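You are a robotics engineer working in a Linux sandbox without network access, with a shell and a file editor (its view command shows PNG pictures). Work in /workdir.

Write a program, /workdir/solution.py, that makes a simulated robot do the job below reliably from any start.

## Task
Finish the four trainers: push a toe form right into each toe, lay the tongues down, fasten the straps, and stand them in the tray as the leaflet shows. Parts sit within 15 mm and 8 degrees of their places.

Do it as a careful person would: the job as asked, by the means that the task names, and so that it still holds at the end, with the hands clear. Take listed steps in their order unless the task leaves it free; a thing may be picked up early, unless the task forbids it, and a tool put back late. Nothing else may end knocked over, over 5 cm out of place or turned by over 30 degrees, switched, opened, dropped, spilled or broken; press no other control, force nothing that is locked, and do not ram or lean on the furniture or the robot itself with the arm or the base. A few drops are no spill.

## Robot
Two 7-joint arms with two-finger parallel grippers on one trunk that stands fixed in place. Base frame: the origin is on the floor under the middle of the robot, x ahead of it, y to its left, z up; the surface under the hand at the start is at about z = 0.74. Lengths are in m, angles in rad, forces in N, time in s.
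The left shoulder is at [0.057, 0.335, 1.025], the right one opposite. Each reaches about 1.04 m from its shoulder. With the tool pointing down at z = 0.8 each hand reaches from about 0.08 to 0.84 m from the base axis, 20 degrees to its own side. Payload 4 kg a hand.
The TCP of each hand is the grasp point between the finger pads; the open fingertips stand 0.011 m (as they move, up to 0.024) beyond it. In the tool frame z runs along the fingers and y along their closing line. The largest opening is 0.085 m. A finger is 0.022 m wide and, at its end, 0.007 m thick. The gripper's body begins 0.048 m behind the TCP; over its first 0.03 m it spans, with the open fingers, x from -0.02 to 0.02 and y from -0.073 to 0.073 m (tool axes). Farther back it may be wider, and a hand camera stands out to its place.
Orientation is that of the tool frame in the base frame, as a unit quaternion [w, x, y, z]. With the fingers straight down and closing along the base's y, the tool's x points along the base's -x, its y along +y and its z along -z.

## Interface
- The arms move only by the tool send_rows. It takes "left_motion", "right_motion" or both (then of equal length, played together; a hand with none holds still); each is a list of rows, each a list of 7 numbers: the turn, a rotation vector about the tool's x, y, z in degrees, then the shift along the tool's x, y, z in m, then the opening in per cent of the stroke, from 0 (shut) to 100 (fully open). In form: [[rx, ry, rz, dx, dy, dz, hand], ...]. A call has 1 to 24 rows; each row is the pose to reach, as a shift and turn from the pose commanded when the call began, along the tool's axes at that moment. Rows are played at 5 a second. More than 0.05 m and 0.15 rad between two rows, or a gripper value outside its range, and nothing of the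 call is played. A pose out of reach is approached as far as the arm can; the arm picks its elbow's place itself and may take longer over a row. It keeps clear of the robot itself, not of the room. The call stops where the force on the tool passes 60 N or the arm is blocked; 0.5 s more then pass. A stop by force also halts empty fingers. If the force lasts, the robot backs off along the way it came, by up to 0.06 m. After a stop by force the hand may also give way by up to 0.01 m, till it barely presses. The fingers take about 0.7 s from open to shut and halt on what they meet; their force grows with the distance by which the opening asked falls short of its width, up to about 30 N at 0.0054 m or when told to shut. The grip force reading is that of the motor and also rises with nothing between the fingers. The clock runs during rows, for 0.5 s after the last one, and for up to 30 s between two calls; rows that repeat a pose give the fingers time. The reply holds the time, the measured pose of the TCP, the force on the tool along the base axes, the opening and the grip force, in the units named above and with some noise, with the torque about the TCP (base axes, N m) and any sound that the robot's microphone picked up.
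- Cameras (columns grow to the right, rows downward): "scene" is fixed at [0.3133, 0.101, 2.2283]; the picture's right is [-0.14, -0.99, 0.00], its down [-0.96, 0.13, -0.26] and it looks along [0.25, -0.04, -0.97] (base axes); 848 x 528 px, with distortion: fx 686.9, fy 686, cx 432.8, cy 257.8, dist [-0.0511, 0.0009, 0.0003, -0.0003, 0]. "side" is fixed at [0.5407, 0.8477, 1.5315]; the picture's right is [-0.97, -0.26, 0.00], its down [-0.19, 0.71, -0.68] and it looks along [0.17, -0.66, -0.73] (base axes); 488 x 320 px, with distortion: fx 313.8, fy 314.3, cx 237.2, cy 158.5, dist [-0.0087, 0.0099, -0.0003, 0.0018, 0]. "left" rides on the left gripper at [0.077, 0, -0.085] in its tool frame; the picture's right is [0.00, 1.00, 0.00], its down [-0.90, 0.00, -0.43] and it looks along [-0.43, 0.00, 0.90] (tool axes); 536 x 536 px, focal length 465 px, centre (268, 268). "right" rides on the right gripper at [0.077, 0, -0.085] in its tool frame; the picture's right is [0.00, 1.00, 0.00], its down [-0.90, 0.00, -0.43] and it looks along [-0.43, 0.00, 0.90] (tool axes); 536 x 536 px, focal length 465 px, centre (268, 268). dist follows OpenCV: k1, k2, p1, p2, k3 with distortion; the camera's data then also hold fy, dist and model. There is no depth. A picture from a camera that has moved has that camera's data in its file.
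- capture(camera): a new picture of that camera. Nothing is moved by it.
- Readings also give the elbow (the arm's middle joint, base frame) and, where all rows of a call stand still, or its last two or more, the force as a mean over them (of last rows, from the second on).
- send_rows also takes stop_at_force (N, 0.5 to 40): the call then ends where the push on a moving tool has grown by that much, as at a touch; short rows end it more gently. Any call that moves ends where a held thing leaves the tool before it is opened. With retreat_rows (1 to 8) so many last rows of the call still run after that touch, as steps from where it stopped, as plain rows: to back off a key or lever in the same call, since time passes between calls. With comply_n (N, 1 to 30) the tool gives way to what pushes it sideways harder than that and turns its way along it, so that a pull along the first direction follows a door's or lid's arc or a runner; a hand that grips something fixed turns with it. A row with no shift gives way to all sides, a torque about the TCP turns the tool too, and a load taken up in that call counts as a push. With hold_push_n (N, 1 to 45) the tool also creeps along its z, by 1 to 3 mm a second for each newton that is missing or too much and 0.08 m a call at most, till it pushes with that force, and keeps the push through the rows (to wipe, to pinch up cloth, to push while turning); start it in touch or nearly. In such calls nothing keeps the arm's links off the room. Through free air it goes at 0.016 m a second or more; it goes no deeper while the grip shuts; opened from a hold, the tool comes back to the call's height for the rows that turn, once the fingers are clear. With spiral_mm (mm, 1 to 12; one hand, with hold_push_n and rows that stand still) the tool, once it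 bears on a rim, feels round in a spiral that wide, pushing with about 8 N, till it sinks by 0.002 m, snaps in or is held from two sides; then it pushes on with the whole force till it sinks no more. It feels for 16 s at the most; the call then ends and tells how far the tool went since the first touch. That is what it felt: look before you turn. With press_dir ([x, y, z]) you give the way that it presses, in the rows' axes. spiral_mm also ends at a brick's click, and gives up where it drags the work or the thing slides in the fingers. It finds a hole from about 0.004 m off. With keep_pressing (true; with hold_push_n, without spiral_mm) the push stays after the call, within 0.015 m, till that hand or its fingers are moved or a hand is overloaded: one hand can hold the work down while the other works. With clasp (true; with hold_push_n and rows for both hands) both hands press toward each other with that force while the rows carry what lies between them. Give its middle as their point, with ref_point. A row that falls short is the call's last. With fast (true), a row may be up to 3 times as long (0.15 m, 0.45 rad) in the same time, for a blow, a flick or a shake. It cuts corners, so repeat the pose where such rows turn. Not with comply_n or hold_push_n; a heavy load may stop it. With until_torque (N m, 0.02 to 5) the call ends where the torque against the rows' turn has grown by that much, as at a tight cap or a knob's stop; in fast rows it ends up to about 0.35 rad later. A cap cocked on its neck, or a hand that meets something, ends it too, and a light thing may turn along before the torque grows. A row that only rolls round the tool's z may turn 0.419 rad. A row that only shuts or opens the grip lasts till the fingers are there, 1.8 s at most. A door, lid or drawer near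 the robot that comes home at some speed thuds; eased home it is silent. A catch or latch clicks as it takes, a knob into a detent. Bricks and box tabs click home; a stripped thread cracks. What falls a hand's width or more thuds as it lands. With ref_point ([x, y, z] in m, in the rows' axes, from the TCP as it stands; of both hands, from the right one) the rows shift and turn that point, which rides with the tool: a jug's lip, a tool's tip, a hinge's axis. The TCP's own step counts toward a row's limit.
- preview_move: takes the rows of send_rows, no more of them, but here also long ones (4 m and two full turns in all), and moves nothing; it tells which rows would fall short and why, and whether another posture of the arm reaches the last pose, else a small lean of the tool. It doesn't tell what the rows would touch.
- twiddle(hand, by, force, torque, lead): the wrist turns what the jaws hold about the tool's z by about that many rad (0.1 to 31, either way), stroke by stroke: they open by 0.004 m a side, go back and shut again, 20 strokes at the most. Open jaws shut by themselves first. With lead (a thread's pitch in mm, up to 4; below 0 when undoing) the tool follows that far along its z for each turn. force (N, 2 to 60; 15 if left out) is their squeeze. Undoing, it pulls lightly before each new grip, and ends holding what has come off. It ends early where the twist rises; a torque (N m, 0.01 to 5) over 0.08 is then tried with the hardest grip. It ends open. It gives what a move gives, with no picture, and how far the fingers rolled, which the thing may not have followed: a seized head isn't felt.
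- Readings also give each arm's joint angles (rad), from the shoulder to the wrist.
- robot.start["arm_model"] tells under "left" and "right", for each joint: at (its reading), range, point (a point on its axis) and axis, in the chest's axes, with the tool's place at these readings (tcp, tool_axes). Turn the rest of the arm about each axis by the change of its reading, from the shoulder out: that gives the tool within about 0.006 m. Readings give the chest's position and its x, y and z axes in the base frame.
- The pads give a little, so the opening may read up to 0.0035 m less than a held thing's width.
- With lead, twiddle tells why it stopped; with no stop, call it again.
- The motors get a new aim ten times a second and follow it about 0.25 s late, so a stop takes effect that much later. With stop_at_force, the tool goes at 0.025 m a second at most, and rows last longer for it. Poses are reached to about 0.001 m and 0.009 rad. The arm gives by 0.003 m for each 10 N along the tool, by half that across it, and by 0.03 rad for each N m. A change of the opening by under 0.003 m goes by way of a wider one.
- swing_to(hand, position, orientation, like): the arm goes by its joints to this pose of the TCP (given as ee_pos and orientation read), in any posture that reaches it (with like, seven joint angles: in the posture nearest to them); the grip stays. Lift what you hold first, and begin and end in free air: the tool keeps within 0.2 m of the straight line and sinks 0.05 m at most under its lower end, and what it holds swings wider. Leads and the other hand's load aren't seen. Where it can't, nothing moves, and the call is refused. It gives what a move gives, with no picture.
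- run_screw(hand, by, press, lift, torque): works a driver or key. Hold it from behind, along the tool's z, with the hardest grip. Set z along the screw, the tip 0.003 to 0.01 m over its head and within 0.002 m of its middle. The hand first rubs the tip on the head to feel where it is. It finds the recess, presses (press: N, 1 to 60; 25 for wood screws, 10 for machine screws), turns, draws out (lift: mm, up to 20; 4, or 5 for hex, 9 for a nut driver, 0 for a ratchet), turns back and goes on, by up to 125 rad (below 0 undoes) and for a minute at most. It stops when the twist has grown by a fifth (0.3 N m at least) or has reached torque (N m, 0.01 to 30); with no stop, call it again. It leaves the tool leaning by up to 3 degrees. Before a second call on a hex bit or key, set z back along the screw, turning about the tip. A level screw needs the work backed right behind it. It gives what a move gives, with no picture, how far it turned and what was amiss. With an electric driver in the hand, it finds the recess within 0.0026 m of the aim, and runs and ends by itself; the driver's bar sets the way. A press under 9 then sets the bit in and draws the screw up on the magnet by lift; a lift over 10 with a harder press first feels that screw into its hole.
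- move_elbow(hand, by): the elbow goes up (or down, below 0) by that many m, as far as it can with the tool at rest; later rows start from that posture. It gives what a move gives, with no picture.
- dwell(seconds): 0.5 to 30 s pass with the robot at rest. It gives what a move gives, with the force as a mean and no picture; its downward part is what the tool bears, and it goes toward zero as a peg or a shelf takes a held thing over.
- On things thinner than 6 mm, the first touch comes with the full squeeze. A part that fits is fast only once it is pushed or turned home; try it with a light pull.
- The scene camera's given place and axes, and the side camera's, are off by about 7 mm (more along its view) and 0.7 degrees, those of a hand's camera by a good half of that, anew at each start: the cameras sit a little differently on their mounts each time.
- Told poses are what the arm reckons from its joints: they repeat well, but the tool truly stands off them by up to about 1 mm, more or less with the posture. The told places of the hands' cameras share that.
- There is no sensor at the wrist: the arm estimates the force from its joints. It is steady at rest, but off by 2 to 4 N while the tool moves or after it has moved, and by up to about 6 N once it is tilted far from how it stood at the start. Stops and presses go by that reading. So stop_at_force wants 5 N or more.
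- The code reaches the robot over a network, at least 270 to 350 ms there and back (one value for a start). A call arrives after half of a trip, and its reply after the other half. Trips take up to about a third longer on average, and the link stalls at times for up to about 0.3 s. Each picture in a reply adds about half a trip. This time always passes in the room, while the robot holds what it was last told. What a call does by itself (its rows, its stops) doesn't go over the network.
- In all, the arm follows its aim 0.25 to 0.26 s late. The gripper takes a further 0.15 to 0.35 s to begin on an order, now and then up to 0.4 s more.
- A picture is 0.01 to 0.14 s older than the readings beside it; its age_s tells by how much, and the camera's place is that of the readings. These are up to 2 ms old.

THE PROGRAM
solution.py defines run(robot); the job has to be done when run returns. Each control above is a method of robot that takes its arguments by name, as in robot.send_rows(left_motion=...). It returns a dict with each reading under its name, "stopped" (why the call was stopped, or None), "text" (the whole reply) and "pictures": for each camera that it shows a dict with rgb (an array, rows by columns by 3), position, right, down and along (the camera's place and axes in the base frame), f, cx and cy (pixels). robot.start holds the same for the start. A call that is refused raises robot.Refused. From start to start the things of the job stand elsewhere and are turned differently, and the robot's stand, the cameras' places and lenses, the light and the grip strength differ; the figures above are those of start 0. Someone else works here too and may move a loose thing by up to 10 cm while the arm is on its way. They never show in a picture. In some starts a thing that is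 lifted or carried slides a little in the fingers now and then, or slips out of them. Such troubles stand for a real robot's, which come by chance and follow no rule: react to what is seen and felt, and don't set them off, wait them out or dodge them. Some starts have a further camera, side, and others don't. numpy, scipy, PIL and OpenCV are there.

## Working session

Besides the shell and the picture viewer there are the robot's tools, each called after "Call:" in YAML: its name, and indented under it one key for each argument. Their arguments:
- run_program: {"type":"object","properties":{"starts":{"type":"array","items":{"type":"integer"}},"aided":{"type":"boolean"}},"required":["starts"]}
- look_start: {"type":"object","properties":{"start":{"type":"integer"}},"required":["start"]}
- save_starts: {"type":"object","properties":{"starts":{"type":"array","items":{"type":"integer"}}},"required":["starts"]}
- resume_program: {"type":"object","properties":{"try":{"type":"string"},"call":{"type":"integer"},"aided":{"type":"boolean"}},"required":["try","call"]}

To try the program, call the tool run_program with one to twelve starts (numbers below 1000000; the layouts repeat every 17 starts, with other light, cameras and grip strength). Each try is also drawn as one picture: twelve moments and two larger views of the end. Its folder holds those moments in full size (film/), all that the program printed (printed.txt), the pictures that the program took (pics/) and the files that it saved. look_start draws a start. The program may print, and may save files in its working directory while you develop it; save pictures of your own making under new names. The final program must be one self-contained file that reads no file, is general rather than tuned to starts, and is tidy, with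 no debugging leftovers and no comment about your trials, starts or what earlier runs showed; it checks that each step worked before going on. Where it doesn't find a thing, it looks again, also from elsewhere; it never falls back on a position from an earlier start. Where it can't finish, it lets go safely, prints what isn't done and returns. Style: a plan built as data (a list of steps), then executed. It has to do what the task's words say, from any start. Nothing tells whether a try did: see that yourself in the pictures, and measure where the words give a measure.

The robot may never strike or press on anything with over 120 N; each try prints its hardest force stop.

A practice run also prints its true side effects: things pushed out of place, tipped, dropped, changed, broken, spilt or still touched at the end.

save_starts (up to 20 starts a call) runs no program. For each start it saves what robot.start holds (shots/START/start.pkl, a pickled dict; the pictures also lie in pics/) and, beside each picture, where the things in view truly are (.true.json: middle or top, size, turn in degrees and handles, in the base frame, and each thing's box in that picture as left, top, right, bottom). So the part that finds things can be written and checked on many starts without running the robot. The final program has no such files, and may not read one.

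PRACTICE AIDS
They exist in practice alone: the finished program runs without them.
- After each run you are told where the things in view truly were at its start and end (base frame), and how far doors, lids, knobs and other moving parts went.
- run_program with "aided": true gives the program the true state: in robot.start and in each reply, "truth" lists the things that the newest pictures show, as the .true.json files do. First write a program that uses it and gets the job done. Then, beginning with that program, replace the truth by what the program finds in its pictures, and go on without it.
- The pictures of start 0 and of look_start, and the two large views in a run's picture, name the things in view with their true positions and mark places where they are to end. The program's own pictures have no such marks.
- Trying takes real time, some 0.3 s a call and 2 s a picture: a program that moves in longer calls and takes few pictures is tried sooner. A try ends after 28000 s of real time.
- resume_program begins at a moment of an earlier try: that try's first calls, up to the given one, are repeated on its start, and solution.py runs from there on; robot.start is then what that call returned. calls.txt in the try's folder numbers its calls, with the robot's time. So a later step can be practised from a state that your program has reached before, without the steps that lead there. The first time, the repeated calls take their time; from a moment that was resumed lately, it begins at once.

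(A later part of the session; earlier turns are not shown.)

```bash
cd /workdir && cat src/8_*.py src/9_*.py
```

```text
# ---------------------------------------------------------------------------------- the work

def require(chosen, what):
    if not chosen:
        raise Setback(f"found no way to {what}")
    return chosen


class Worker:
    def __init__(self, robot):
        self.hands = [Hand(robot, side) for side in HANDS]
        self.tries = Counter()
        self.bench = Bench()
        self.bench.table = Table(0.0, *(hand.arm.shoulder[1] * 1.4 for hand in self.hands[::-1]))

    # Getting about

    def rise(self, hand):
        goal = self.bench.planner().raised(hand, hand.asked_pose, Leg([], hand.gap, load=hand.load))
        rise = goal[2, 3] - hand.pose[2, 3]
        if rise > 0.01:
            hand.must_move([over(hand, hand.asked_pose, rise), goal], 0.02)

    def travel(self, hand, goal, posture):
        planner = self.bench.planner()
        self.rise(hand)
        if planner.swing_is_clear(hand, posture) and hand.swing(goal, posture):
            return
        resting = planner.posture_for(hand, hand.rest, [])[1]
        if not (planner.swing_is_clear(hand, resting) and hand.swing(hand.rest, resting)):
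            hand.must_move([pose(hand.rest[:3, 3], hand.asked_pose[:3, :3])])
            hand.swing(hand.rest, resting)
        if not (planner.swing_is_clear(hand, posture) and hand.swing(goal, posture)):
            hand.must_move([goal])

    def retire(self, hand):
        if math.dist(hand.pose[:3, 3], hand.rest[:3, 3]) > 0.02:
            self.travel(hand, hand.rest, self.bench.planner().posture_for(hand, hand.rest, [])[1])

    def begin(self, chosen, what):
        """Take the hand to the start of a motion, with the other hand out of its way."""
        require(chosen, what)
        for other in self.hands:
            if other is not chosen.hand:
                self.retire(other)
        if not chosen.hand.load:
            self.rise(chosen.hand)
            chosen.hand.set_gap(chosen.legs[0].gap)
        self.travel(chosen.hand, chosen.entry, chosen.posture)
        return chosen.hand, [leg.goals for leg in chosen.legs]

    def best(self, family, thing, *details, hands=None):
        return self.bench.planner(thing).best(
            option for hand in hands or self.hands for option in family(hand, thing, *details))

    # Looking

    def face(self, spot, height, hands=None):
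        holding = [hand for hand in self.hands if hand.load]
        options = [replace(option, cost=option.cost + 2 * abs(spot[1] - hand.pose[1, 3]))
                   for hand in hands or holding or self.hands
                   for option in looks(hand, np.asarray(spot), height, self.bench.table)]
        return self.begin(self.bench.planner().best(options), "look there")[0]

    def survey_spots(self, thorough):
        for hand in self.hands:
            y = hand.arm.shoulder[1]
            spots = [(0.76, 0.1), (0.78, y + 0.1), (0.72, y)]
            if thorough:
                spots = [(0.95, y - 0.1), (0.95, y + 0.25), (0.65, y + 0.3), (0.62, y - 0.1)]
            yield from ((hand, (*spot, TABLE_Z)) for spot in spots)

    def survey(self):
        """Calibrate the hand cameras and find the table and everything on it."""
        shots = []
        for thorough in (False, True):
            shots += [(hand, self.face(spot, 0.55, [hand]).capture())
                      for hand, spot in self.survey_spots(thorough)]
            for hand in self.hands:
                hand.mount = calibrate_mount([shot for by, shot in shots if by is hand])
            if self.bench.discover([Picture(shot, by.mount, FULL_GAP) for by, shot in shots]):
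                break
        if not self.bench.tray:
            raise Setback("the tray was not found")
        self.read_label()

    def read_label(self):
        """Turn the tray's frame round if the wall that faces the robot bears no label."""
        tray = self.bench.tray
        for distance in (0.30, 0.25, 0.35):
            hand = self.begin(self.bench.planner().best(
                option for hand in self.hands for option in label_looks(hand, tray, distance)),
                "read the tray's label")[0]
            contrast = label_contrast(hand.picture(), tray)
            if contrast and not 1.12 < contrast < 1.35:
                break
        if not contrast:
            raise Setback("the tray's wall could not be seen")
        if contrast < 1.22:
            tray.pose = tray.pose @ level(0, 0, 180)

    def show(self, spot, height):
        hand = self.face(spot, height)
        picture = hand.picture()
        return picture, self.bench.track(picture, hand.held())

    def search(self, thing):
        """Look for a thing round where it was, then over the whole table."""
        spots = [spot for thorough in (False, True) for _, spot in self.survey_spots(thorough)]
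        spots.sort(key=lambda spot: math.dist(spot, thing.pose[:3, 3]))
        if not any(thing in self.show(spot, 0.52)[1] for spot in [thing.pose[:3, 3], *spots]):
            self.bench.missing.discard(thing)
            if thing in self.bench.forms:
                self.bench.forms.remove(thing)
            raise Setback(f"the {thing} is nowhere to be seen")

    def look_at(self, thing):
        """A picture from right over a thing, with all poses brought up to date."""
        x, z, height = {Form: (0, 20, 0.34), Shoe: (-30, 55, 0.39), Tray: (0, 15, 0.55)}[type(thing)]
        for _ in range(3):
            for lost in list(self.bench.missing):
                if lost in self.bench.missing:
                    self.search(lost)
            before = thing.pose
            picture, seen = self.show(carry(before, mm(x, 0, z)), height)
            if thing not in seen:
                self.bench.missing.add(thing)
            elif apart(before, thing.pose)[0] < 0.03:
                return picture
        raise Setback(f"lost sight of the {thing}")

    def inspect(self, shoe):
        """See how far the work on a shoe has come; a laid tongue hides the form."""
        picture = self.look_at(shoe)
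        shoe.tongue_down, shoe.strapped = closures(picture, shoe)
        if not shoe.tongue_down:
            shoe.shortfall = form_shortfall(picture, shoe)

    def glance(self, hand, thing):
        """Make sure from close by that a thing is still where the hand is heading for it."""
        picture = hand.picture()
        mask = picture.besides(self.bench.loose(thing) + hand.held())
        if picture.in_view(thing, mask) > 0.15:
            distance, angle = apart(fit(thing, [(picture, mask)], 0.004, 0.001)[1].pose, thing.pose)
            if distance > 0.008 or angle > 7 or likeness(thing, picture, mask) < 0.35:
                raise Setback(f"the {thing} is not where it was")

    # Holding things

    def feel_hold(self, hand, width):
        if abs(hand.gap - width) > 0.008 + 0.1 * width or hand.gap < 0.4 * width:
            raise Setback(f"the {hand.side} hand has no proper hold")

    def let_go(self, hand, opening):
        """Open the fingers; returns the thing, now believed to stand right below."""
        (thing,), hand.load = hand.held(), None
        hand.set_gap(max(hand.gap + 0.01, opening))
        floor = TRAY_FLOOR if self.bench.tray.holds(thing.pose[:3, 3]) else 0
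        resting = level(*thing.pose[:2, 3], heading(thing.pose), TABLE_Z + floor)
        if isinstance(thing, Form):
            self.bench.forms.append(thing)
        else:
            thing = next(shoe for shoe in self.bench.shoes if str(shoe) == str(thing))
        thing.pose = resting
        return thing

    def recover(self):
        """After a setback: put down gently what the hands still hold and bring them up."""
        for hand in self.hands:
            if hand.load:
                hand.move([hand.asked_pose] * 3)
            if isinstance(hand.load, Form) and hand.gap > 0.04:
                with suppress(Setback):
                    planner = self.bench.planner()
                    self.set_form_down(planner.best(
                        set_downs(hand, hand.load, self.tray_spots(planner, hand))))
            if hand.load:
                if hand.gap > 0.003:
                    drop = hand.held()[0].cloud()[:, 2].min() - TABLE_Z
                    hand.move([shifted(hand.asked_pose, z=-drop)], 0.005, touch=6)
                self.bench.missing.add(self.let_go(hand, 0))
            with suppress(Setback):
                self.rise(hand)

    # Toe forms

    def pick_form(self, form, chosen):
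        hand, (hover, down, lift, clear, leave) = self.begin(chosen, "pick up a toe form")
        hand.must_move(hover)
        self.glance(hand, form)
        if not hand.move(down, 0.005, touch=8) and hand.pose[2, 3] > down[-1][2, 3] + 0.004:
            raise Setback("the fingers came down on something")
        hand.set_gap(0)
        hand.load = Form(inverse(chosen.purpose.tool))
        self.bench.forms.remove(form)
        for goals, step in ((lift, 0.012), (clear + leave, 0.03)):
            self.feel_hold(hand, WAIST)
            hand.must_move(goals, step)

    def set_form_down(self, chosen):
        hand, (hover, down, away, leave) = self.begin(chosen, "set the toe form down")
        hand.must_move(hover)
        self.feel_hold(hand, WAIST)
        hand.move(down, 0.005, touch=6)
        self.let_go(hand, chosen.legs[2].gap)
        hand.must_move(away[1:], 0.012)
        hand.must_move(leave)

    def tray_spots(self, planner, user):
        """Free places in the tray for a form; cheap where the user can take it from behind."""
        spots = []
        for bay, x, yaw in itertools.product(range(4), (-0.05, 0, 0.05), range(0, 360, 15)):
            form = Form(self.bench.tray.bay(bay) @ level(x, 0, yaw))
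            if planner.room_for(form.cloud()) > 0.006:
                pick = planner.best(picks(user, form, LEAD_GRIPS[2:]))
                spots.append((pick.cost if pick else 7 + 10 * (form.pose[0, 3] - 0.6), form.pose))
        return spots

    def stage_form(self, form, user):
        """Move a form into the tray, turned for a better grip. False if it cannot be gripped."""
        planner = self.bench.planner(form)
        spots = self.tray_spots(planner, user)
        options = (option for hand in self.hands for option in picks(hand, form, CARRY_GRIPS))
        pairs = [(pick, planner.best(set_downs(pick.hand, pick.legs[-1].load, spots)))
                 for pick in itertools.islice(planner.ranked(options), 12)]
        pairs = [(pick, down) for pick, down in pairs if down]
        if not pairs:
            return False
        pick, down = min(pairs, key=lambda pair: 2 * pair[0].cost + pair[1].cost)
        self.pick_form(form, pick)
        self.set_form_down(down)
        return True

    def plan_nudge(self, form, depth):
        """The first of so many pushes after which a form can be gripped, with the cost of it all."""
        planner = self.bench.planner(form)
        hand = min(self.hands, key=lambda hand: math.dist(hand.arm.shoulder, form.pose[:3, 3]))
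        room = min(planner.room_for(form.cloud()), 0.004)

        def onward(at, pushes):
            if not pushes:
                return planner.best(picks(hand, at, CARRY_GRIPS))
            options = []
            for spot, trail in slides(at):
                swept = np.vstack([Form(frame).cloud() for frame in trail[1:]])
                if (planner.room_for(swept) >= room and self.bench.table.bears(swept)
                        and (push := planner.best(nudges(hand, spot, trail)))
                        and (rest := onward(Form(trail[-1]), pushes - 1))):
                    options.append(replace(push, cost=0.5 * push.cost + rest.cost))
            return min(options, key=lambda option: option.cost, default=None)

        return onward(form, depth)

    def nudge_form(self, form, chosen):
        hand, (hover, down, push, away, leave) = self.begin(chosen, "get at a toe form")
        hand.must_move(hover)
        self.glance(hand, form)
        hand.must_move(down, 0.005, touch=8)
        if hand.move(push, 0.005, touch=8):
            form.pose = chosen.purpose
            hand.must_move(away, 0.012)
            hand.must_move(leave)

    def fetch_form(self, hand, grips):
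        """Get a form into the hand with one of the grips, turning or moving it first if need be."""
        def effort(form):
            planner = self.bench.planner(form)
            if planner.best(picks(hand, form, grips)):
                return self.tries[form] - 6
            if self.bench.tray.holds(form.pose[:3, 3]):
                return self.tries[form] - 4
            pick = planner.best(picks(hand, form, CARRY_GRIPS))
            other_side = abs(form.pose[1, 3] - hand.arm.shoulder[1]) > 0.35
            return self.tries[form] + (pick.cost / 4 if pick else 2) + 5 * other_side

        for _ in range(10):
            if not self.bench.forms:
                self.bench.forms.append(Form(self.bench.tray.pose))
                self.bench.missing.update(self.bench.forms)
            form = min(self.bench.forms, key=effort)
            self.tries[form] += 1
            self.look_at(form)
            pick = self.best(picks, form, grips, hands=[hand])
            if pick:
                return self.pick_form(form, pick)
            if not self.stage_form(form, hand):
                nudge = self.plan_nudge(form, 1) or self.plan_nudge(form, 2)
                if nudge:
                    self.nudge_form(form, nudge)
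        raise Setback("got no toe form into the hand")

    def put_form_in(self, shoe):
        hand = require(self.best(insertions, shoe, NOMINAL_HOLD), f"reach into the {shoe}").hand
        self.fetch_form(hand, [grip for grip in LEAD_GRIPS if self.best(
            insertions, shoe, Form(inverse(grip.tool)), hands=[hand])])
        self.look_at(shoe)
        self.feel_hold(hand, WAIST)
        hand.load.pose = hand.load.pose @ pose((0, 0, min(0, hand.gap - WAIST) / WAIST_TAPER))
        chosen = self.best(insertions, shoe, hand.load, hands=[hand])
        hand, (hover, down, (tail,), inward, away, leave) = self.begin(chosen, f"fill the {shoe}")
        hand.must_move(hover[:1])
        self.glance(hand, shoe)
        hand.must_move(hover[1:], 0.012)
        hand.move(down, 0.005, touch=8)
        self.feel_hold(hand, WAIST)
        short = hand.asked_pose[:3, 3] - down[-1][:3, 3]
        if short[2] > 0.014:
            hand.move(hover[::-1], 0.008)
            raise Setback(f"the form did not go into the {shoe}")
        hand.load = None
        hand.set_gap(TAIL_GRIP.opening)
        hand.must_move([shifted(tail, *short)], 0.008)
        hand.set_gap(0)
        if abs(hand.gap - TAIL_GRIP.width) < 0.012:
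            hand.move([tail] + inward, 0.005, touch=12)
        hand.set_gap(max(hand.gap + 0.0085, chosen.legs[-1].gap))
        hand.must_move([hand.asked_pose @ inverse(inward[-1]) @ away[0]], 0.008)
        hand.must_move(leave)

    # Work on a shoe

    def stroke(self, shoe, family, force):
        hand, (lead, stroke, away, _) = self.begin(self.best(family, shoe), f"work on the {shoe}")
        hand.must_move(lead)
        self.glance(hand, shoe)
        hand.move(stroke, 0.005, touch=force)
        if math.dist(hand.pose[:3, 3], stroke[-1][:3, 3]) < 0.015:
            hand.must_move(away, 0.012)
        self.rise(hand)

    def fill(self, shoe):
        self.make_room(shoe)
        if shoe.shortfall is None:
            self.put_form_in(shoe)
        else:
            self.stroke(shoe, form_pushes, 9)

    def lay_tongue(self, shoe):
        self.make_room(shoe)
        self.stroke(shoe, tongue_strokes, 7)
        shoe.tongue_down = True

    def fasten_strap(self, shoe):
        self.make_room(shoe)
        self.stroke(shoe, strap_strokes, 9)
        shoe.strapped = True

    # Moving shoes

    def move_shoe(self, shoe, chosen):
        hand, (hover, down, lift, way, lower, away, leave) = self.begin(chosen, f"move the {shoe}")
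        grip = chosen.purpose[0]
        hand.must_move(hover)
        self.glance(hand, shoe)
        hand.must_move(down, 0.005, touch=12)
        hand.set_gap(0)
        hand.load = replace(shoe, pose=inverse(grip.tool))
        for goals, step in ((lift, 0.012), (way + lower[:1], 0.015)):
            self.feel_hold(hand, grip.width)
            hand.must_move(goals, step)
        self.feel_hold(hand, grip.width)
        hand.move([shifted(lower[-1], z=-0.002)], 0.005, touch=7)
        self.let_go(hand, grip.opening)
        hand.must_move(away[1:], 0.012)
        hand.must_move(leave)

    def work_cost(self, planner, shoe):
        """The cost of the work that is left to do on a shoe where it stands."""
        families = [partial(insertions, load=NOMINAL_HOLD)] if shoe.shortfall is None else []
        families += [] if shoe.filled else [form_pushes]
        families += [] if shoe.tongue_down else [tongue_strokes]
        families += [] if shoe.strapped else [
            lambda hand, at: strap_strokes(hand, replace(at, tongue_down=True))]
        families += [lambda hand, at: shoe_moves(hand, replace(at, tongue_down=True, strapped=True),
                                                 at.pose, SHOE_GRIPS, [0.04])]
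        worst = 0
        for family in families:
            chosen = planner.best(option for hand in self.hands for option in family(hand, shoe))
            if not chosen:
                return math.inf
            worst = max(worst, chosen.cost)
        return worst

    def make_room(self, shoe):
        """Slide a shoe to a place nearby if the work cannot be done where it stands."""
        planner = self.bench.planner(shoe)
        if math.isfinite(self.work_cost(planner, shoe)):
            return
        yaw = heading(shoe.pose)
        changes = sorted((math.hypot(x, y, straighten * yaw) / 40, x, y, straighten)
                         for x in range(-120, 61, 20) for y in range(-90, 91, 15)
                         for straighten in (0, 0.5, 1))
        moves = []
        for cost, x, y, straighten in changes:
            there = replace(shoe, pose=level(*(shoe.pose[:2, 3] + mm(x, y)), yaw * (1 - straighten),
                                             TABLE_Z))
            if planner.room_for(there.cloud()) < 0.006 or not self.bench.table.bears(there.cloud()):
                continue
            cost += self.work_cost(planner, there)
            if math.isfinite(cost):
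                move = (self.best(shoe_moves, shoe, there.pose, SHOE_GRIPS, (0.008, 0.04))
                        or self.best(shoe_moves, shoe, there.pose, COLLAR_GRIPS, (0,)))
                moves += [(cost + move.cost, move)] if move else []
            if len(moves) == 15:
                break
        self.move_shoe(shoe, min(moves, key=lambda entry: entry[0], default=(0, None))[1])
        self.look_at(shoe)

    def bay_of(self, shoe):
        return self.bench.tray.bay(BAY_ORDER.index((shoe.colour, shoe.side)))

    def stands_in_bay(self, shoe):
        distance, angle = apart(shoe.pose, self.bay_of(shoe))
        return distance < 0.008 and angle < 4

    def plan_carry(self, shoe):
        """The move into the shoe's bay, or into another bay from which that one can be reached."""
        planner, goal = self.bench.planner(shoe), self.bay_of(shoe)

        def move(start, end):
            return planner.best(option for hand in self.hands for option in shoe_moves(
                hand, replace(shoe, pose=start), end, SHOE_GRIPS, (0.04, 0.125)))

        direct = move(shoe.pose, goal)
        if direct:
            return direct
        stops = [self.bench.tray.bay(bay) @ level(0, 0, yaw) for bay in range(4) for yaw in (0, 180)]
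        relays = [(first.cost + second.cost, first) for stop in stops
                  if planner.room_for(replace(shoe, pose=shifted(stop, z=0.03)).cloud()) > 0
                  and (first := move(shoe.pose, stop)) and (second := move(stop, goal))]
        return min(relays, key=lambda entry: entry[0], default=(0, None))[1]

    def put_in_tray(self, shoe):
        self.look_at(self.bench.tray)
        self.move_shoe(shoe, self.plan_carry(shoe))


# ---------------------------------------------------------------------------------- the plan

@dataclass
class Step:
    words: str
    shoe: Shoe
    act: object
    is_done: object


def make_plan(worker):
    """The task's steps in its order, each for all the shoes."""
    shoes = sorted(worker.bench.shoes, key=lambda shoe: -shoe.pose[1, 3])

    def stretch(shoe):
        hand = min(worker.hands, key=lambda hand: math.dist(hand.arm.shoulder, shoe.pose[:3, 3]))
        return math.dist(hand.arm.shoulder, worker.bay_of(shoe)[:3, 3])

    stages = [("toe form in the {}", shoes, worker.fill, lambda shoe: shoe.filled),
              ("tongue of the {} down", shoes, worker.lay_tongue, lambda shoe: shoe.tongue_down),
              ("strap of the {} fastened", shoes, worker.fasten_strap, lambda shoe: shoe.strapped),
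              ("{} in its bay", sorted(shoes, key=stretch, reverse=True), worker.put_in_tray,
               worker.stands_in_bay)]
    return [Step(words.format(shoe), shoe, act, is_done)
            for words, order, act, is_done in stages for shoe in order]


def carry_out(worker, step, rounds=7):
    """Look, act and look again till the step is seen to be done."""
    for left in range(rounds, -1, -1):
        try:
            worker.inspect(step.shoe)
            if step.is_done(step.shoe):
                return True
            if left:
                step.act(step.shoe)
        except Setback as setback:
            print(f"{step.words}: {setback}")
            worker.recover()
    return False


def run(robot):
    worker = Worker(robot)
    worker.survey()
    given_up = set()
    for step in make_plan(worker):
        if step.shoe in given_up or not carry_out(worker, step):
            given_up.add(step.shoe)
            print(f"not done: {step.words}")
    for hand in worker.hands:
        worker.retire(hand)
```

```bash
cd /workdir && ls dev && cat dev/build.sh dev/log.py dev/x0.py dev/x1.py dev/p.sh dev/d.sh dev/ed.py dev/env.py
```

```text
build.sh
cal.py
d.sh
e1.py
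e2.py
e3.py
e4.py
e5.py
e6.py
e7.py
ed.py
env.py
geo.py
inhand.py
last.sh
lay.py
leaflets.pkl
lib0.py
log.py
mont.py
mounts8.pkl
p.sh
planall.sh
plantest.py
show.py
t_glance.py
t_inspect.py
views9.pkl
x0.py
x1.py
#!/bin/bash
# build.sh [log] : concatenates src/ into solution.py, with the development logging if asked
cd /workdir; cat src/*.py > solution.py; for x in "$@"; do cat dev/$x.py >> solution.py; done; python3 -c "import ast;ast.parse(open('solution.py').read())" && wc -l solution.py


# ======================= development logging (not part of the solution) =======================
import pickle as _pk, copy as _cp, time as _tm, traceback as _tb, sys as _sys
class _Spy:
    def __init__(s, r): s.r = r; s.start = r.start; s.Refused = r.Refused; s.n = 0; s.t = 0; s.truth = []; s.prev = {}; s.worker = None; s.hold = (None,); s.setbacks = 0
    def __getattr__(s, name):
        f = getattr(s.r, name)
        def call(**kw):
            s.n += 1
            try: rep = f(**kw)
            except s.r.Refused as e:
                print(f'   #{s.n} REFUSED {name} {e}'); raise
            s.t = rep.get('t', s.t)
            if rep.get('truth'): s.truth = rep['truth']; s.watch()
            odd = [l for l in rep['text'].split('\n') if l and not l.startswith(('left_', 'right_', 'chest', 't:', 'stops so')) and 'joints allow' not in l]
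            if name != 'capture' and (odd or rep['stopped']):
                h = kw.get('hand') or ('left' if 'left_motion' in kw else 'right')
                print(f'   #{s.n} {name}', ' | '.join(odd)[:260], rep[h + '_contact_force'])
            if name != 'capture' and s.worker and s.truth and hasattr(s.worker, 'bench'):
                try: s.detail(name, kw, rep)
                except Exception as e: print('LOG', repr(e))
            if name == 'capture':
                w = s.worker; h = [h for h in w.hands if h.side == kw['camera']][0]
                stack = [f.name for f in _tb.extract_stack()][::-1]
                tag = '<'.join(n for n in stack[1:stack.index('run')] if n not in ('capture', 'picture', 'call', 'show', 'wrapper', '<listcomp>', '<genexpr>'))
                dump = lambda t: (type(t).__name__, dict(vars(t)))
                _pk.dump(dict(tag=tag, t=s.t, shot={k: v for k, v in rep['pictures'][h.side].items() if k != 'rgb'}, side=h.side, mount=h.mount, gap=h.gap, load=dump(h.load) if h.load else None, things=[dump(t) for t in w.bench.things()], truth=s.truth), open(f'cap_{s.n:03d}.pkl', 'wb'))
            return rep
        return call
    def detail(s, name, kw, rep):
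        side = kw.get('hand') or ('left' if 'left_motion' in kw else 'right'); h = [h for h in s.worker.hands if h.side == side][0]
        w, x, y, z = rep[side + '_orientation']; T = pose(rep[side + '_ee_pos'], Rotation.from_quat((x, y, z, w)).as_matrix())
        stack = [f for f in _tb.extract_stack() if hasattr(Worker, f.name)]
        out = f'#{s.n} t{s.t:.0f} {stack[-1].name}:{stack[-1].lineno} {side[0]} {np.round(T[:3,3],3)} g{1000*rep[side + "_finger_gap"]:.1f} F{rep[side + "_contact_force"]}'
        near = sorted((t for t in s.truth if 'yaw' in t and t['name'] != 'pair tray'), key=lambda t: math.dist(t['centre'], T[:3, 3]))
        if h.load:
            want = 'toe form' if isinstance(h.load, Form) else str(h.load); P = T @ h.load.pose
            t = [t for t in near if t['name'] == want]
            if t:
                t = t[0]; off = np.round(1000 * carry(inverse(P), t['centre']) - (0, 0, 20 if want == 'toe form' else 53)); tilt = t['tilt'] - math.degrees(math.acos(min(1, P[2, 2])))
                out += f' inhand {off} dtilt {tilt:.0f} dyaw {wrapped(t["yaw"] + 90 - heading(P)):.0f}'
                key = np.r_[off, tilt / 2]
                if s.hold[0] is not h.load: s.hold = (h.load, np.zeros(4))
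                if np.abs(key - s.hold[1]).max() > 4: print('      INHAND', out); s.hold = (h.load, key)
        shoe = [t for t in near if t['name'].endswith('trainer')]
        if shoe and math.dist(shoe[0]['centre'], T[:3, 3]) < 0.16:
            k = [k for k in s.worker.bench.shoes if str(k) == shoe[0]['name']]
            if k: out += ' | ' + s.about(k[0])
        open('detail.txt', 'a').write(out + '\n')
    def watch(s):
        k = 0
        for t in s.truth:
            if 'yaw' not in t: continue
            key = t['name']
            if key == 'toe form':
                key += str(k); k += 1
                if sum(u['name'] == 'toe form' for u in s.truth) < 4: continue
            p = np.array(t['centre']); q = s.prev.get(key); s.prev[key] = p
            if q is not None and np.linalg.norm(p - q) > 0.006 and q[2] < 0.80 and p[2] < 0.80 and not any(h.load and math.dist(h.pose[:3, 3], q) < 0.07 for h in s.worker.hands):
                print(f'      #{s.n} TRUE MOVE {key} {q} -> {p} yaw {t["yaw"]} tilt {t["tilt"]}')
    def about(s, thing):
        name = {'form': 'toe form', 'tray': 'pair tray'}.get(str(thing), str(thing))
        out = f'{thing} ({thing.pose[0,3]:.3f},{thing.pose[1,3]:.3f},{heading(thing.pose):.0f})'
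        ts = [t for t in s.truth if t['name'] == name]
        if not ts: return out
        t = min(ts, key=lambda t: math.dist(t['centre'][:2], thing.pose[:2, 3])); T = level(*t['centre'][:2], t['yaw'] + 90, 0.74)
        out += ' err(%.1f,%.1f,%.1f) z%.3f tilt%s' % (*(thing.pose[:2, 3] - T[:2, 3]) * 1000, wrapped(heading(thing.pose) - heading(T)), t['foot_top_z'][0], t['tilt'])
        if isinstance(thing, Shoe):
            out += ' T/S ' + str([k['now'] for part in ('tongue', 'strap') for k in s.truth if k['name'] == name[:-7] + part])
            for f in s.truth:
                if f['name'] == 'toe form' and math.dist(f['centre'], t['centre']) < 0.075:
                    out += f" form {np.round(carry(inverse(T), f['centre']) * 1000)} tilt {f['tilt']}"
        return out
def _wrap(name, spy):
    f = getattr(Worker, name)
    def show(a):
        if isinstance(a, Motion):
            R = a.legs[0].goals[-1]; g = a.purpose[0] if isinstance(a.purpose, tuple) else a.purpose
            return f'[{a.hand.side} cost {a.cost:.1f} at {np.round(R[:3,3],3)} yaw {heading(R):.0f} tilt {math.degrees(math.acos(-R[2,2])):.0f} roll {math.degrees(math.asin(R[2,1])):.0f}]'
        return getattr(a, 'side', None) if isinstance(a, Hand) else getattr(a, '__name__', str(a))
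    def wrapper(self, *a, **k):
        if name not in ('look_at', 'inspect'): print(f'#{spy.n} t{spy.t:.0f} {name}', *[show(x) for x in a if not isinstance(x, np.ndarray)])
        r = f(self, *a, **k)
        if name == 'look_at': print(f'  #{spy.n} saw', spy.about(a[0]))
        if name == 'inspect': print('       state', a[0].shortfall, int(a[0].tongue_down), int(a[0].strapped))
        if name == 'recover':
            spy.setbacks = spy.setbacks + 1
            if spy.setbacks > 9: raise RuntimeError('too many setbacks')
        return r
    setattr(Worker, name, wrapper)
_run = run
def run(robot):
    spy = _Spy(robot); init = Worker.__init__
    def spied(self, r): spy.worker = self; init(self, r)
    Worker.__init__ = spied
    for n in ('look_at', 'inspect', 'pick_form', 'set_form_down', 'nudge_form', 'put_form_in', 'stroke', 'move_shoe', 'search', 'recover', 'read_label', 'right_shoe', 'right_form'):
        if hasattr(Worker, n): _wrap(n, spy)
    try: _run(spy)
    except Exception: print(_tb.format_exc())
    print('END', spy.n, 'calls', spy.t, 's; cpu', round(_tm.process_time()))
    print('\n' * 2490)


# ================= experiment base =================
_ARM = {'left': {'at': [-0.57561, 0.56165, -1.17914, 1.59453, 0.52849, 1.34443, 2.47069], 'range': [[-3.05433, 3.05433], [-2.19911, 2.19911], [-3.05433, 3.05433], [0.03491, 2.53073], [-3.05433, 3.05433], [-2.04204, 2.04204], [-3.05433, 3.05433]], 'point': [[0.06, 0.33, -0.1284], [0.0571, 0.3345, 0.0], [0.1476, 0.4008, 0.1781], [0.2387, 0.4571, 0.3593], [0.395, 0.326, 0.3159], [0.4757, 0.2616, 0.2922], [0.4757, 0.2613, 0.1248]], 'axis': [[0.0, 0.0, -1.0], [-0.5444, 0.8388, 0.0], [0.4467, 0.2899, 0.8464], [0.4484, 0.7461, -0.4922], [0.7634, -0.6062, -0.2233], [0.6217, 0.7832, -0.0008], [0.0004, -0.0013, -1.0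]], 'slides': [False, False, False, False, False, False, False], 'tcp': [0.4757, 0.2611, -0.0173], 'tool_axes': [[-1.0, 0.0001, -0.0004], [0.0001, 1.0, -0.0013], [0.0004, -0.0013, -1.0]]}, 'right': {'at': [-0.02723, 0.55519, -0.70023, 1.28439, 0.34872, 1.42087, 2.49146], 'range': [[-3.05433, 3.05433], [-2.19911, 2.19911], [-3.05433, 3.05433], [0.03491, 2.53073], [-3.05433, 3.05433], [-2.04204, 2.04204], [-3.05433, 3.05433]], 'point': [[0.06, -0.33, -0.1284], [0.0599, -0.3354, 0.0], [0.1705, -0.3448, 0.1788], [0.278, -0.3428, 0.3597], [0.4391, -0.2134, 0.3314], [0.5225, -0.1501, 0.3158], [0.5226, -0.1494, 0.1484]], 'axis': [[0.0, 0.0, 1.0], [0.0272, 0.9996, 0.0], [-0.5269, 0.0143, -0.8498], [-0.5266, 0.7793, 0.3396], [-0.7888, -0.5969, 0.1466], [-0.6032, 0.7976, 0.0018], [-0.0012, -0.0031, 1.0]], 'slides': [False, False, False, False, False, False, False], 'tcp': [0.5228, -0.149, 0.0063], 'tool_axes': [[-1.0, 0.0027, -0.0012], [0.0027, 1.0, 0.0031], [0.0012, 0.0031, -1.0]]}}
np.set_printoptions(precision=1, suppress=True, linewidth=200)
import traceback as _tb
class Spy:
    def __init__(s, r):
        s.r = r; s.start = dict(r.start); s.start.setdefault('arm_model', _ARM); s.Refused = r.Refused; s.n = 0; s.truth = s.start.get('truth', []); s.rep = s.start
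    def __getattr__(s, name):
        f = getattr(s.r, name)
        def call(**kw):
            s.n += 1; rep = f(**kw)
            if name != 'capture': s.rep = rep
            if rep.get('truth'): s.truth = rep['truth']
            if rep['stopped']: print('   #%d STOP' % s.n, str(rep['stopped'])[:70])
            return rep
        return call
    def named(s, name): return [t for t in s.truth if t['name'] == name]
    def frame(s, t): return level(*t['centre'][:2], t['yaw'] + 90, 0.74)
    def form_near(s, p): return min(s.named('toe form'), key=lambda t: math.dist(t['centre'], p))
    def part(s, shoe, name):
        t = s.named(shoe[:-7] + name); return t[0]['now'] if t else -99
    def state(s, shoe, T0, hand):
        t = s.named(shoe)[0]; T = s.frame(t); f = s.form_near(np.array(t['centre']) + (0, 0, 0.03))
        return 'shoe d%s y%.0f t%d | form %s t%d y%.0f | col %.0f %.0f str %.0f ton %.0f | F%s g%.1f' % (carry(inverse(T0), t['centre'])[:2].round(3) * 1000, wrapped(heading(T) - heading(T0)), t['tilt'],
            (carry(inverse(T), f['centre']) * 1000).round(), f['tilt'], wrapped(f['yaw'] + 90 - heading(T)), s.part(shoe, 'inner collar'), s.part(shoe, 'outer collar'), s.part(shoe, 'strap'), s.part(shoe, 'tongue'), s.rep[hand.side + '_contact_force'], hand.gap * 1000)
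def truth_worker(spy):
    W = Worker(spy); B = W.bench; spy.capture(camera='scene'); refresh(W, spy); return W
def refresh(W, spy):
    B = W.bench; P = lambda t: level(*t['centre'][:2], t['yaw'] + 90, t['foot_top_z'][0])
    for t in spy.truth:
        if t['name'].endswith('trainer'):
            old = [s for s in B.shoes if str(s) == t['name']]
            if old: old[0].pose = P(t)
            else: B.shoes.append(Shoe(P(t), t['name'].split()[0], 1 if 'right' in t['name'] else -1))
    B.forms = [Form(P(t)) for t in spy.named('toe form') if t['foot_top_z'][0] < 0.75]
    if spy.named('pair tray'): B.tray = Tray(P(spy.named('pair tray')[0]))
    B.table = Table(0.486 if B.tray.pose[0, 3] < 0.675 else 0.536, -0.482, 0.782)
def run(robot):
    spy = Spy(robot)
    try: experiment(spy)
    except Exception: print(_tb.format_exc())
    print('\n' * 2490)
def experiment(spy):
    W = truth_worker(spy); hand = W.hands[0]
    name = 'blue left trainer'; T0 = spy.frame(spy.named(name)[0]); print(spy.state(name, T0, hand))
    hold = low_grip(0, -40, aim(0, 45), 0.06, 0.037).tool
    def nose_at(x, z, dip): return T0 @ pose(mm(x, 0, z), turn("y", dip)) @ pose(mm(-57.5, 0, 0)) @ hold
    way = np.array([(0, 33, 58), (4, 27, 57), (18, 26, 46), (32, 25, 36), (38, 25, 33)], float)
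    hand.move([nose_at(*way[0])], 0.008); hand.set_gap(0); print(spy.state(name, T0, hand))
    for a, b in zip(way, way[1:]):
        for p in np.linspace(a, b, 3)[1:]:
            hand.move([nose_at(*p)], 0.005, touch=12)
            print(p, (carry(inverse(T0) @ hand.pose, (0, 0, finger_reach(0.037))) * 1000).round(), spy.state(name, T0, hand))
    hand.set_gap(0.045); print('open', spy.state(name, T0, hand))
    hand.move([hand.asked_pose @ pose((0, 0, -0.04))], 0.008); print('away', spy.state(name, T0, hand))
    hand.set_gap(0)
    for p in [(-78, 120), (-78, 100), (-78, 85), (-78, 70), (-76, 55), (-60, 50), (-50, 50), (-40, 50), (-30, 50), (-20, 50), (-10, 50), (0, 50)]:
        hand.move([T0 @ fingertips((p[0], 0, p[1]), aim())], 0.005, touch=12); print(p, spy.state(name, T0, hand))
#!/bin/bash
# p.sh run [from] [to]
cut -c1-400 /workdir/runs/$1/printed.txt | sed 's/the force on the tool changed by as much as was asked; the commanded pose now lies on the row.s line, as far along as the tool got/TOUCH/; s/; the commanded pose is now the measured one//; s/ trainer//g; s/send_rows stopped in //; s/ z0.740 tilt0//' | grep -v '^ *\.*$' | sed -z 's/\n *state/ =/g' | sed -n "${2:-1},${3:-\$}p" | cut -c1-200
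#!/bin/bash
# d.sh run from to : detail lines
awk -v a=$2 -v b=$3 '{n=substr($1,2)+0; if(n>=a&&n<=b) print}' /workdir/runs/$1/detail.txt | sed -E 's/ trainer \([^)]*\)//; s/ z0.740 tilt0//; s/ +/ /g; s/\. / /g; s/\.\]/]/g'
def sub(p,a,b,cnt=1):
    p='/workdir/'+p; s=open(p).read(); assert a in s,(p,a); open(p,'w').write(s.replace(a,b,cnt))
def between(p,a,b,new):
    p='/workdir/'+p; s=open(p).read(); i=s.index(a); j=s.index(b,i) if b else len(s); open(p,'w').write(s[:i]+new+s[j:])
G,SH,V,A,PL,M,B,W,PN=['src/%s.py'%n for n in '1_geometry 2_shapes 3_vision 4_arms 5_planner 6_motions 7_bench 8_worker 9_plan'.split()]
"""loads the parts in src/ as one module namespace, for offline tests"""
import glob,sys,pickle,json,time
sys.path.insert(0,'/workdir/dev')
exec(compile(''.join(open(f).read() for f in sorted(glob.glob('/workdir/src/*.py'))),'solution','exec'))
from mont import mont
np.set_printoptions(precision=3,suppress=True,linewidth=220)
def true_pose(t): return level(t['centre'][0],t['centre'][1],t['yaw']+90,t['foot_top_z'][0])
def overlay(P,rgb,things):
    im=rgb[:,:,::-1].copy()
    for t in things:
        if t is None: continue
        c=P.draw(t); c[c==1]=0
        e=(c!=np.roll(c,1,0))|(c!=np.roll(c,1,1)); im[e]=(0,0,255)
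    return im
class FakeRobot:
    class Refused(Exception): pass
    def __init__(s,start): s.start=start
def layout(s):
    T={}
    for f in sorted(glob.glob(f'/workdir/shots/{s}/pics/*.true.json')):
        j=json.load(open(f)); j=j['things'] if isinstance(j,dict) and 'things' in j else j
        for t in j:
            if 'yaw' in t: T[(t['name'],round(t['centre'][0],2),round(t['centre'][1],2))]=t
    T=list(T.values())
    shoes=[Shoe(true_pose(t),t['name'].split()[0],1 if 'right' in t['name'] else -1) for t in T if t['name'].endswith('trainer')]
    forms=[Form(true_pose(t)) for t in T if t['name']=='toe form']
    tray=[Tray(true_pose(t)) for t in T if 'tray' in t['name']][0]
    R=FakeRobot(pickle.load(open(f'/workdir/shots/{s}/start.pkl','rb')))
    return R,shoes,forms,tray,Table(0.486 if tray.pose[0,3]<0.675 else 0.536,-0.482,0.782)
def caps(run):
    """the captures of a run: dicts with rgb filled in, keyed by call number"""
    fs=sorted(glob.glob(f'/workdir/runs/{run}/cap_*.pkl'),key=lambda f:int(f.split('_')[-1][:-4]))
    ps=sorted((p for p in glob.glob(f'/workdir/runs/{run}/pics/*.png') if '/000_' not in p),key=lambda p:int(p.split('/')[-1].split('_')[0]))
    out={}
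    for f,p in zip(fs,ps):
        d=pickle.load(open(f,'rb')); [v.pop('filled',0) for k,v in d['things']]; d['png']=p; out[int(f.split('_')[-1][:-4])]=d
    assert len(fs)==len(ps),(len(fs),len(ps))
    return out
def rgb_of(d): return cv2.imread(d['png'])[:,:,::-1].copy()
def pic_of(d): return Picture(dict(d['shot'],rgb=rgb_of(d)),d['mount'],d['gap'])
def worker_at(run,n):
    d=caps(run)[n]; s=int(run.split('start')[1])%17
    R,shoes,forms,tray,table=layout(s); W=Worker(R); B=W.bench; B.table=table
    for k,v in d['things']:
        t=globals()[k](**v)
        if k=='Shoe': B.shoes.append(t)
        elif k=='Form': B.forms.append(t)
        elif k=='Tray': B.tray=t
        else: B.leaflet=t
    return W,B,d
def desc(t): return f'{t} ({t.pose[0,3]:.3f},{t.pose[1,3]:.3f},{t.pose[2,3]:.3f},{heading(t.pose):.0f})'
```

```bash
cd /workdir && diff src_v1/6_motions.py src/6_motions.py; grep -n "def put_form_in" -A45 src_v1/8_worker.py; ls runs
```

```text
24,32c24,36
< # Only a form that is held by its rear end, from behind, can be led under a shoe's vamp.
< TAIL_GRIPS = [low_grip(cost, -39, aim(pitch=pitch), 0.064, 0.037)
<               for cost, pitch in ((0, 45), (0.7, 39))]
< NOMINAL_HOLD = Form(inverse(TAIL_GRIPS[0].tool))
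< CARRY_GRIPS = [low_grip((roll / 11) ** 2 + (pitch / 45) ** 2 + abs(x + 8) / 30, x,
<                         aim(0, pitch, roll, spin), width + 0.017, width)
<                for x, width in ((-8, 0.056), (-24, 0.053), (10, 0.056))
<                for pitch in range(-60, 61, 10) for spin in (0, 180)
<                for roll in (0, 7, -7, 12, -12, 16, -16, 20, -20, 24, -24)]
---
> def waist_grip(cost, x, pitch, roll=0, spin=0):
>     """A form's sides are parallel only round its middle; the pads' lowest corners go to x."""
>     ahead = 11 * math.cos(math.radians(pitch)) * np.sign(pitch)
>     return low_grip(cost, x + ahead, aim(0, pitch, roll, spin), 0.074, WAIST)
> 
> 
> # A form goes into a shoe's opening held from behind, and under the vamp held by its tail.
> LEAD_GRIPS = [waist_grip(abs(pitch - 50) / 15, -3, pitch) for pitch in (40, 45, 50, 55)]
> NOMINAL_HOLD = Form(inverse(LEAD_GRIPS[2].tool))
> TAIL_GRIP = low_grip(0, -40, aim(pitch=45), 0.065, 0.037)
> CARRY_GRIPS = [waist_grip((roll / 7) ** 2 + (pitch / 45) ** 2 + abs(x - 2) / 20, x, pitch, roll, spin)
>                for x in (2, -4, 11) for pitch in range(-60, 61, 10) for spin in (0, 180)
>                for roll in (0, 5, -5, 9, -9)]
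88c92
< def set_downs(hand, load, grip, spots):
---
> def set_downs(hand, load, spots):
91,93c95,97
<         yield motion(cost, hand, [Leg([over(hand, tool, 0.035)], grip.width, load=load),
<                                   Leg([tool], grip.width),
<                                   Leg([tool, over(hand, tool, 0.05)], grip.width + 0.012)], spot)
---
>         yield motion(cost, hand, [Leg([over(hand, tool, 0.035)], WAIST, load=load),
>                                   Leg([tool], WAIST),
>                                   Leg([tool, over(hand, tool, 0.05)], WAIST + 0.014)], spot)
96,101c100,106
< def nudges(hand, form):
<     """Pushes with shut fingers on a form's rim, each with the poses the form passes through."""
<     rim = [(-57, 0, 0), (57, 0, 180)] + [(x, side * y, -side * 90) for side in (1, -1)
<                                          for x, y in ((-44, 21), (-20, 28), (0, 30), (36, 26))]
<     bearing = hand.arm.bearing(form.pose[:3, 3])
<     for (x, y, way), count in itertools.product(rim, (3, 5, 7, 9)):
---
> def slides(form):
>     """How a form can be pushed about: (spot and direction of the push, the poses it passes)."""
>     rim = [(-57, 0, 0), (51, 0, 180)] + [
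>         (x, side * y, -side * way) for side in (1, -1) for x, y, way in
>         ((-54, 13, 50), (-44, 18, 75), (-28, 22, 85), (0, 26, 90), (28, 23, 100), (38, 19, 115),
>          (45, 12, 135))]
>     for (x, y, way), count in itertools.product(rim, (2, 4, 6, 8)):
103,104c108,109
<         swing = (x * push[1] - y * push[0]) / 40 ** 2
<         advance = 10 / (1 + (40 * swing) ** 2)
---
>         swing = (x * push[1] - y * push[0]) / FORM_SPREAD ** 2
>         advance = 10 / (1 + (FORM_SPREAD * swing) ** 2)
106,118c111,130
<         trail = list(itertools.accumulate([form.pose] + [stride] * count, np.matmul))
<         for pitch, yaw in itertools.product((15, 25, 35, 45, 55), (0, 25, -25)):
<             rotation = aim(bearing + yaw, pitch)
<             height = 4 + 11 * math.sin(math.radians(pitch))
< 
<             def at(frame, standoff):
<                 along = np.abs(rotation.T @ frame[:3, :3] @ push) @ (11, 8, 0)
<                 tip = carry(frame, mm(x, y, height) - mm(*push) * (along + standoff))
<                 return fingertips(1000 * tip, rotation)
< 
<             begin, end = at(trail[0], 9), at(trail[-1], 8)
<             yield motion(count / 10 + (pitch / 50) ** 2 + abs(yaw) / 80, hand,
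<                          [Leg([over(hand, begin, 0.05)], 0, form), Leg([begin], 0, form),
---
>         yield level(*mm(x, y), way), list(itertools.accumulate([form.pose] + [stride] * count,
>                                                                np.matmul))
> 
> 
> def nudges(hand, spot, trail):
>     """Shut fingers push at a spot on a form, so that it passes through the trail of poses."""
>     bearing = hand.arm.bearing(trail[0][:3, 3])
>     push = (trail[0] @ spot)[:3, 0]
>     for pitch, yaw in itertools.product((14, 20, 26, 32, 38, 45, 54), (0, 20, -20, 40, -40)):
>         rotation = aim(bearing + yaw, pitch)
>         height = 4 + 11 * math.sin(math.radians(pitch))
>         bulk = np.abs(push @ rotation) @ (11, 7, 0)
> 
>         def at(frame, standoff):
>             return fingertips(1000 * carry(frame @ spot, mm(-bulk - standoff, 0, height)), rotation)
> 
>         begin, end = at(trail[0], 8), at(trail[-1], 8)
>         if push @ rotation[:, 2] > -0.1 and hand.arm.reaches(end):
>             yield motion(len(trail) / 10 + (pitch / 50) ** 2 + abs(yaw) / 80, hand,
>                          [Leg([over(hand, begin, 0.05)], 0), Leg([begin], 0),
120c132
<                           Leg([end, over(hand, end, 0.05)], 0)], trail)
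---
>                           Leg([end, over(hand, end, 0.05)], 0)], trail[-1])
124c136
<     """Lead a form nose first down into the opening and under the vamp, then let go of it."""
---
>     """Stand a form in the opening, where the collars hold it, and lead it on by its tail."""
126,127c138
<         nose = pose(mm(x, 0, z), turn("y", dip))
<         return shoe.pose @ nose @ pose(mm(-57.5, 0, 0)) @ inverse(load.pose)
---
>         return shoe.pose @ pose(mm(x, 0, z), turn("y", dip)) @ pose(mm(-57.5, 0, 0))
129,135c140,149
<     for cost, dip in ((0, 50), (1, 43)):
<         down = [nose_at(-5, 95, dip), nose_at(-5, 60, dip), nose_at(8, 42, dip),
<                 nose_at(22, 28, dip - 5), nose_at(32, 27, 35)]
<         away = down[-1] @ pose((0, 0, -0.05))
<         yield motion(cost, hand, [Leg([nose_at(-12, 150, dip - 8), nose_at(-5, 110, dip)], 0.037,
<                                       shoe, load),
<                                   Leg(down, 0.037, shoe), Leg([away], 0.047, shoe)])
---
>     for cost, dip in ((0, 58), (1, 56)):
>         standing = [nose_at((86 - z) / math.tan(math.radians(dip)) - 28, z, dip)
>                     for z in (135, 105, 37)]
>         *hover, down = (form @ inverse(load.pose) for form in standing)
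>         inward = [nose_at(*point) @ TAIL_GRIP.tool
>                   for point in ((6, 27, dip - 1), (18, 26, 46), (32, 25, 36), (38, 25, 33))]
>         yield motion(cost, hand, [Leg(hover, WAIST, shoe, load), Leg([down], WAIST, shoe),
>                                   Leg([standing[-1] @ TAIL_GRIP.tool], TAIL_GRIP.opening, shoe),
>                                   Leg(inward, TAIL_GRIP.width, shoe),
>                                   Leg([inward[-1] @ pose((0, 0, -0.05))], 0.046, shoe)])
146a161
>     """The stroke runs on past the toe's depth, since the shoe gives way a little."""
149,151c164,166
<         yield strokes(hand, shoe, shoe, abs(pitch) / 6, [(-76, 0, 120, lean)],
<                       [(-76, 0, 52, lean), (-60, 0, 48, lean), (-14, 0, 48, lean)],
<                       [(-30, 0, 52, lean), (-40, 0, 125, lean)])
---
>         yield strokes(hand, shoe, shoe, abs(pitch) / 6, [(-78, 0, 122, lean)],
>                       [(-78, 0, 70, lean), (-76, 0, 55, lean), (-60, 0, 50, lean), (2, 0, 50, lean)],
>                       [(-15, 0, 52, lean), (-25, 0, 125, lean)])
250:    def put_form_in(self, shoe):
251-        hand = self.best(insertions, shoe, NOMINAL_HOLD).hand
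252-        self.fetch_form(hand)
253-        self.look_at(shoe)
254-        self.feel_hold(hand, 0.037)
255-        hand, (hover, down, away, leave) = self.begin(
256-            self.best(insertions, shoe, hand.load, hands=[hand]), f"reach into the {shoe}")
257-        hand.must_move(hover[:1])
258-        self.glance(hand, shoe)
259-        hand.must_move(hover[1:], 0.012)
260-        hand.move(down, 0.005, touch=20)
261-        self.feel_hold(hand, 0.037)
262-        hand.set_gap(hand.gap + 0.0085)
263-        hand.load = None
264-        hand.must_move(away, 0.01)
265-        hand.must_move(leave)
266-
267-    # Work on a shoe
268-
269-    def stroke(self, shoe, family, force):
270-        hand, (lead, stroke, away, leave) = self.begin(self.best(family, shoe), f"work on the {shoe}")
271-        hand.must_move(lead)
272-        self.glance(hand, shoe)
273-        hand.move(stroke, 0.005, touch=force)
274-        hand.must_move(away, 0.012)
275-        hand.must_move(leave)
276-
277-    def fill(self, shoe):
278-        self.make_room(shoe)
279-        self.put_form_in(shoe)
280-        self.look_at(shoe)
281-        self.stroke(shoe, form_pushes, 15)
282-        shoe.filled = True
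283-
284-    def lay_tongue(self, shoe):
285-        self.make_room(shoe)
286-        self.stroke(shoe, tongue_strokes, 7)
287-        shoe.tongue_down = True
288-
289-    def fasten_strap(self, shoe):
290-        self.make_room(shoe)
291-        self.stroke(shoe, strap_strokes, 9)
292-        shoe.strapped = True
293-
294-    # Moving shoes
295-
002_start0
003_start0
004_start9
005_start5
006_start5
007_start5
008_start10
008_start12
008_start21
008_start24
008_start32
008_start40
009_start1
009_start12
009_start6
009_start7
010_start7
011_start7
012_start12
013_start12
014_start12
015_start12
016_start12
017_start1
017_start12
018_start1
018_start12
```

View /workdir/start0/pics/000_scene.png

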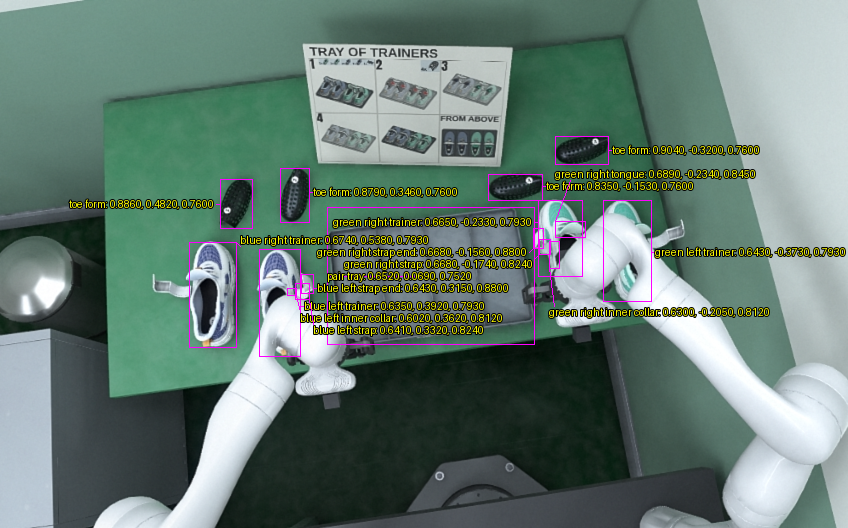

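```bash
cd /workdir && python3 - <<'E'
import json,glob
j=json.load(open(sorted(glob.glob('shots/0/pics/*scene*.true.json'))[0]))
j=j['things'] if isinstance(j,dict) and 'things' in j else j
for t in j:
    if t['name'] in('toe form','blue left trainer','blue left inner collar'): print(t)
E
cat dev/show.py; python3 dev/show.py 3 500 018_start12:197,214 018_start1:64
```

```text
{'name': 'blue left trainer', 'centre': [0.635, 0.392, 0.793], 'size': [0.086, 0.238, 0.106], 'yaw': -86.0, 'tilt': 0, 'foot_top_z': [0.74, 0.846], 'box': [259, 249, 300, 356]}
{'name': 'toe form', 'centre': [0.886, 0.482, 0.76], 'size': [0.059, 0.115, 0.04], 'yaw': -112.0, 'tilt': 0, 'foot_top_z': [0.74, 0.78], 'box': [220, 179, 252, 228]}
{'name': 'toe form', 'centre': [0.879, 0.346, 0.76], 'size': [0.059, 0.115, 0.04], 'yaw': 72.0, 'tilt': 0, 'foot_top_z': [0.74, 0.78], 'box': [280, 168, 309, 222]}
{'name': 'toe form', 'centre': [0.835, -0.153, 0.76], 'size': [0.059, 0.115, 0.04], 'yaw': -2.0, 'tilt': 0, 'foot_top_z': [0.74, 0.78], 'box': [488, 174, 542, 200]}
{'name': 'toe form', 'centre': [0.904, -0.32, 0.76], 'size': [0.059, 0.115, 0.04], 'yaw': 4.0, 'tilt': 0, 'foot_top_z': [0.74, 0.78], 'box': [555, 136, 608, 164]}
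{'name': 'blue left inner collar', 'centre': [0.602, 0.362, 0.812], 'moves': 'turns', 'axis': [1.0, -0.03, -0.09], 'pivot': [0.609, 0.358, 0.798], 'now': -0.0, 'shut_open': [0.0, 28.0], 'box': [287, 288, 296, 295]}
import sys; sys.path.insert(0,'/workdir/dev')
from env import *
# show.py cols size run:n,n,n run:n ...
ims=[]
for a in sys.argv[3:]:
    run,ns=a.split(':'); C=caps(run)
    for n in ns.split(','):
        im=cv2.imread(C[int(n)]['png']); cv2.putText(im,f'{run[4:]} #{n}',(5,20),0,0.7,(0,0,255),2); ims.append(cv2.resize(im,(int(sys.argv[2]),)*2,interpolation=cv2.INTER_AREA))
c=int(sys.argv[1]); ims+=[np.zeros_like(ims[0])]*(-len(ims)%c)
cv2.imwrite('/workdir/v/show.png',np.vstack([np.hstack(ims[i:i+c]) for i in range(0,len(ims),c)]))
```

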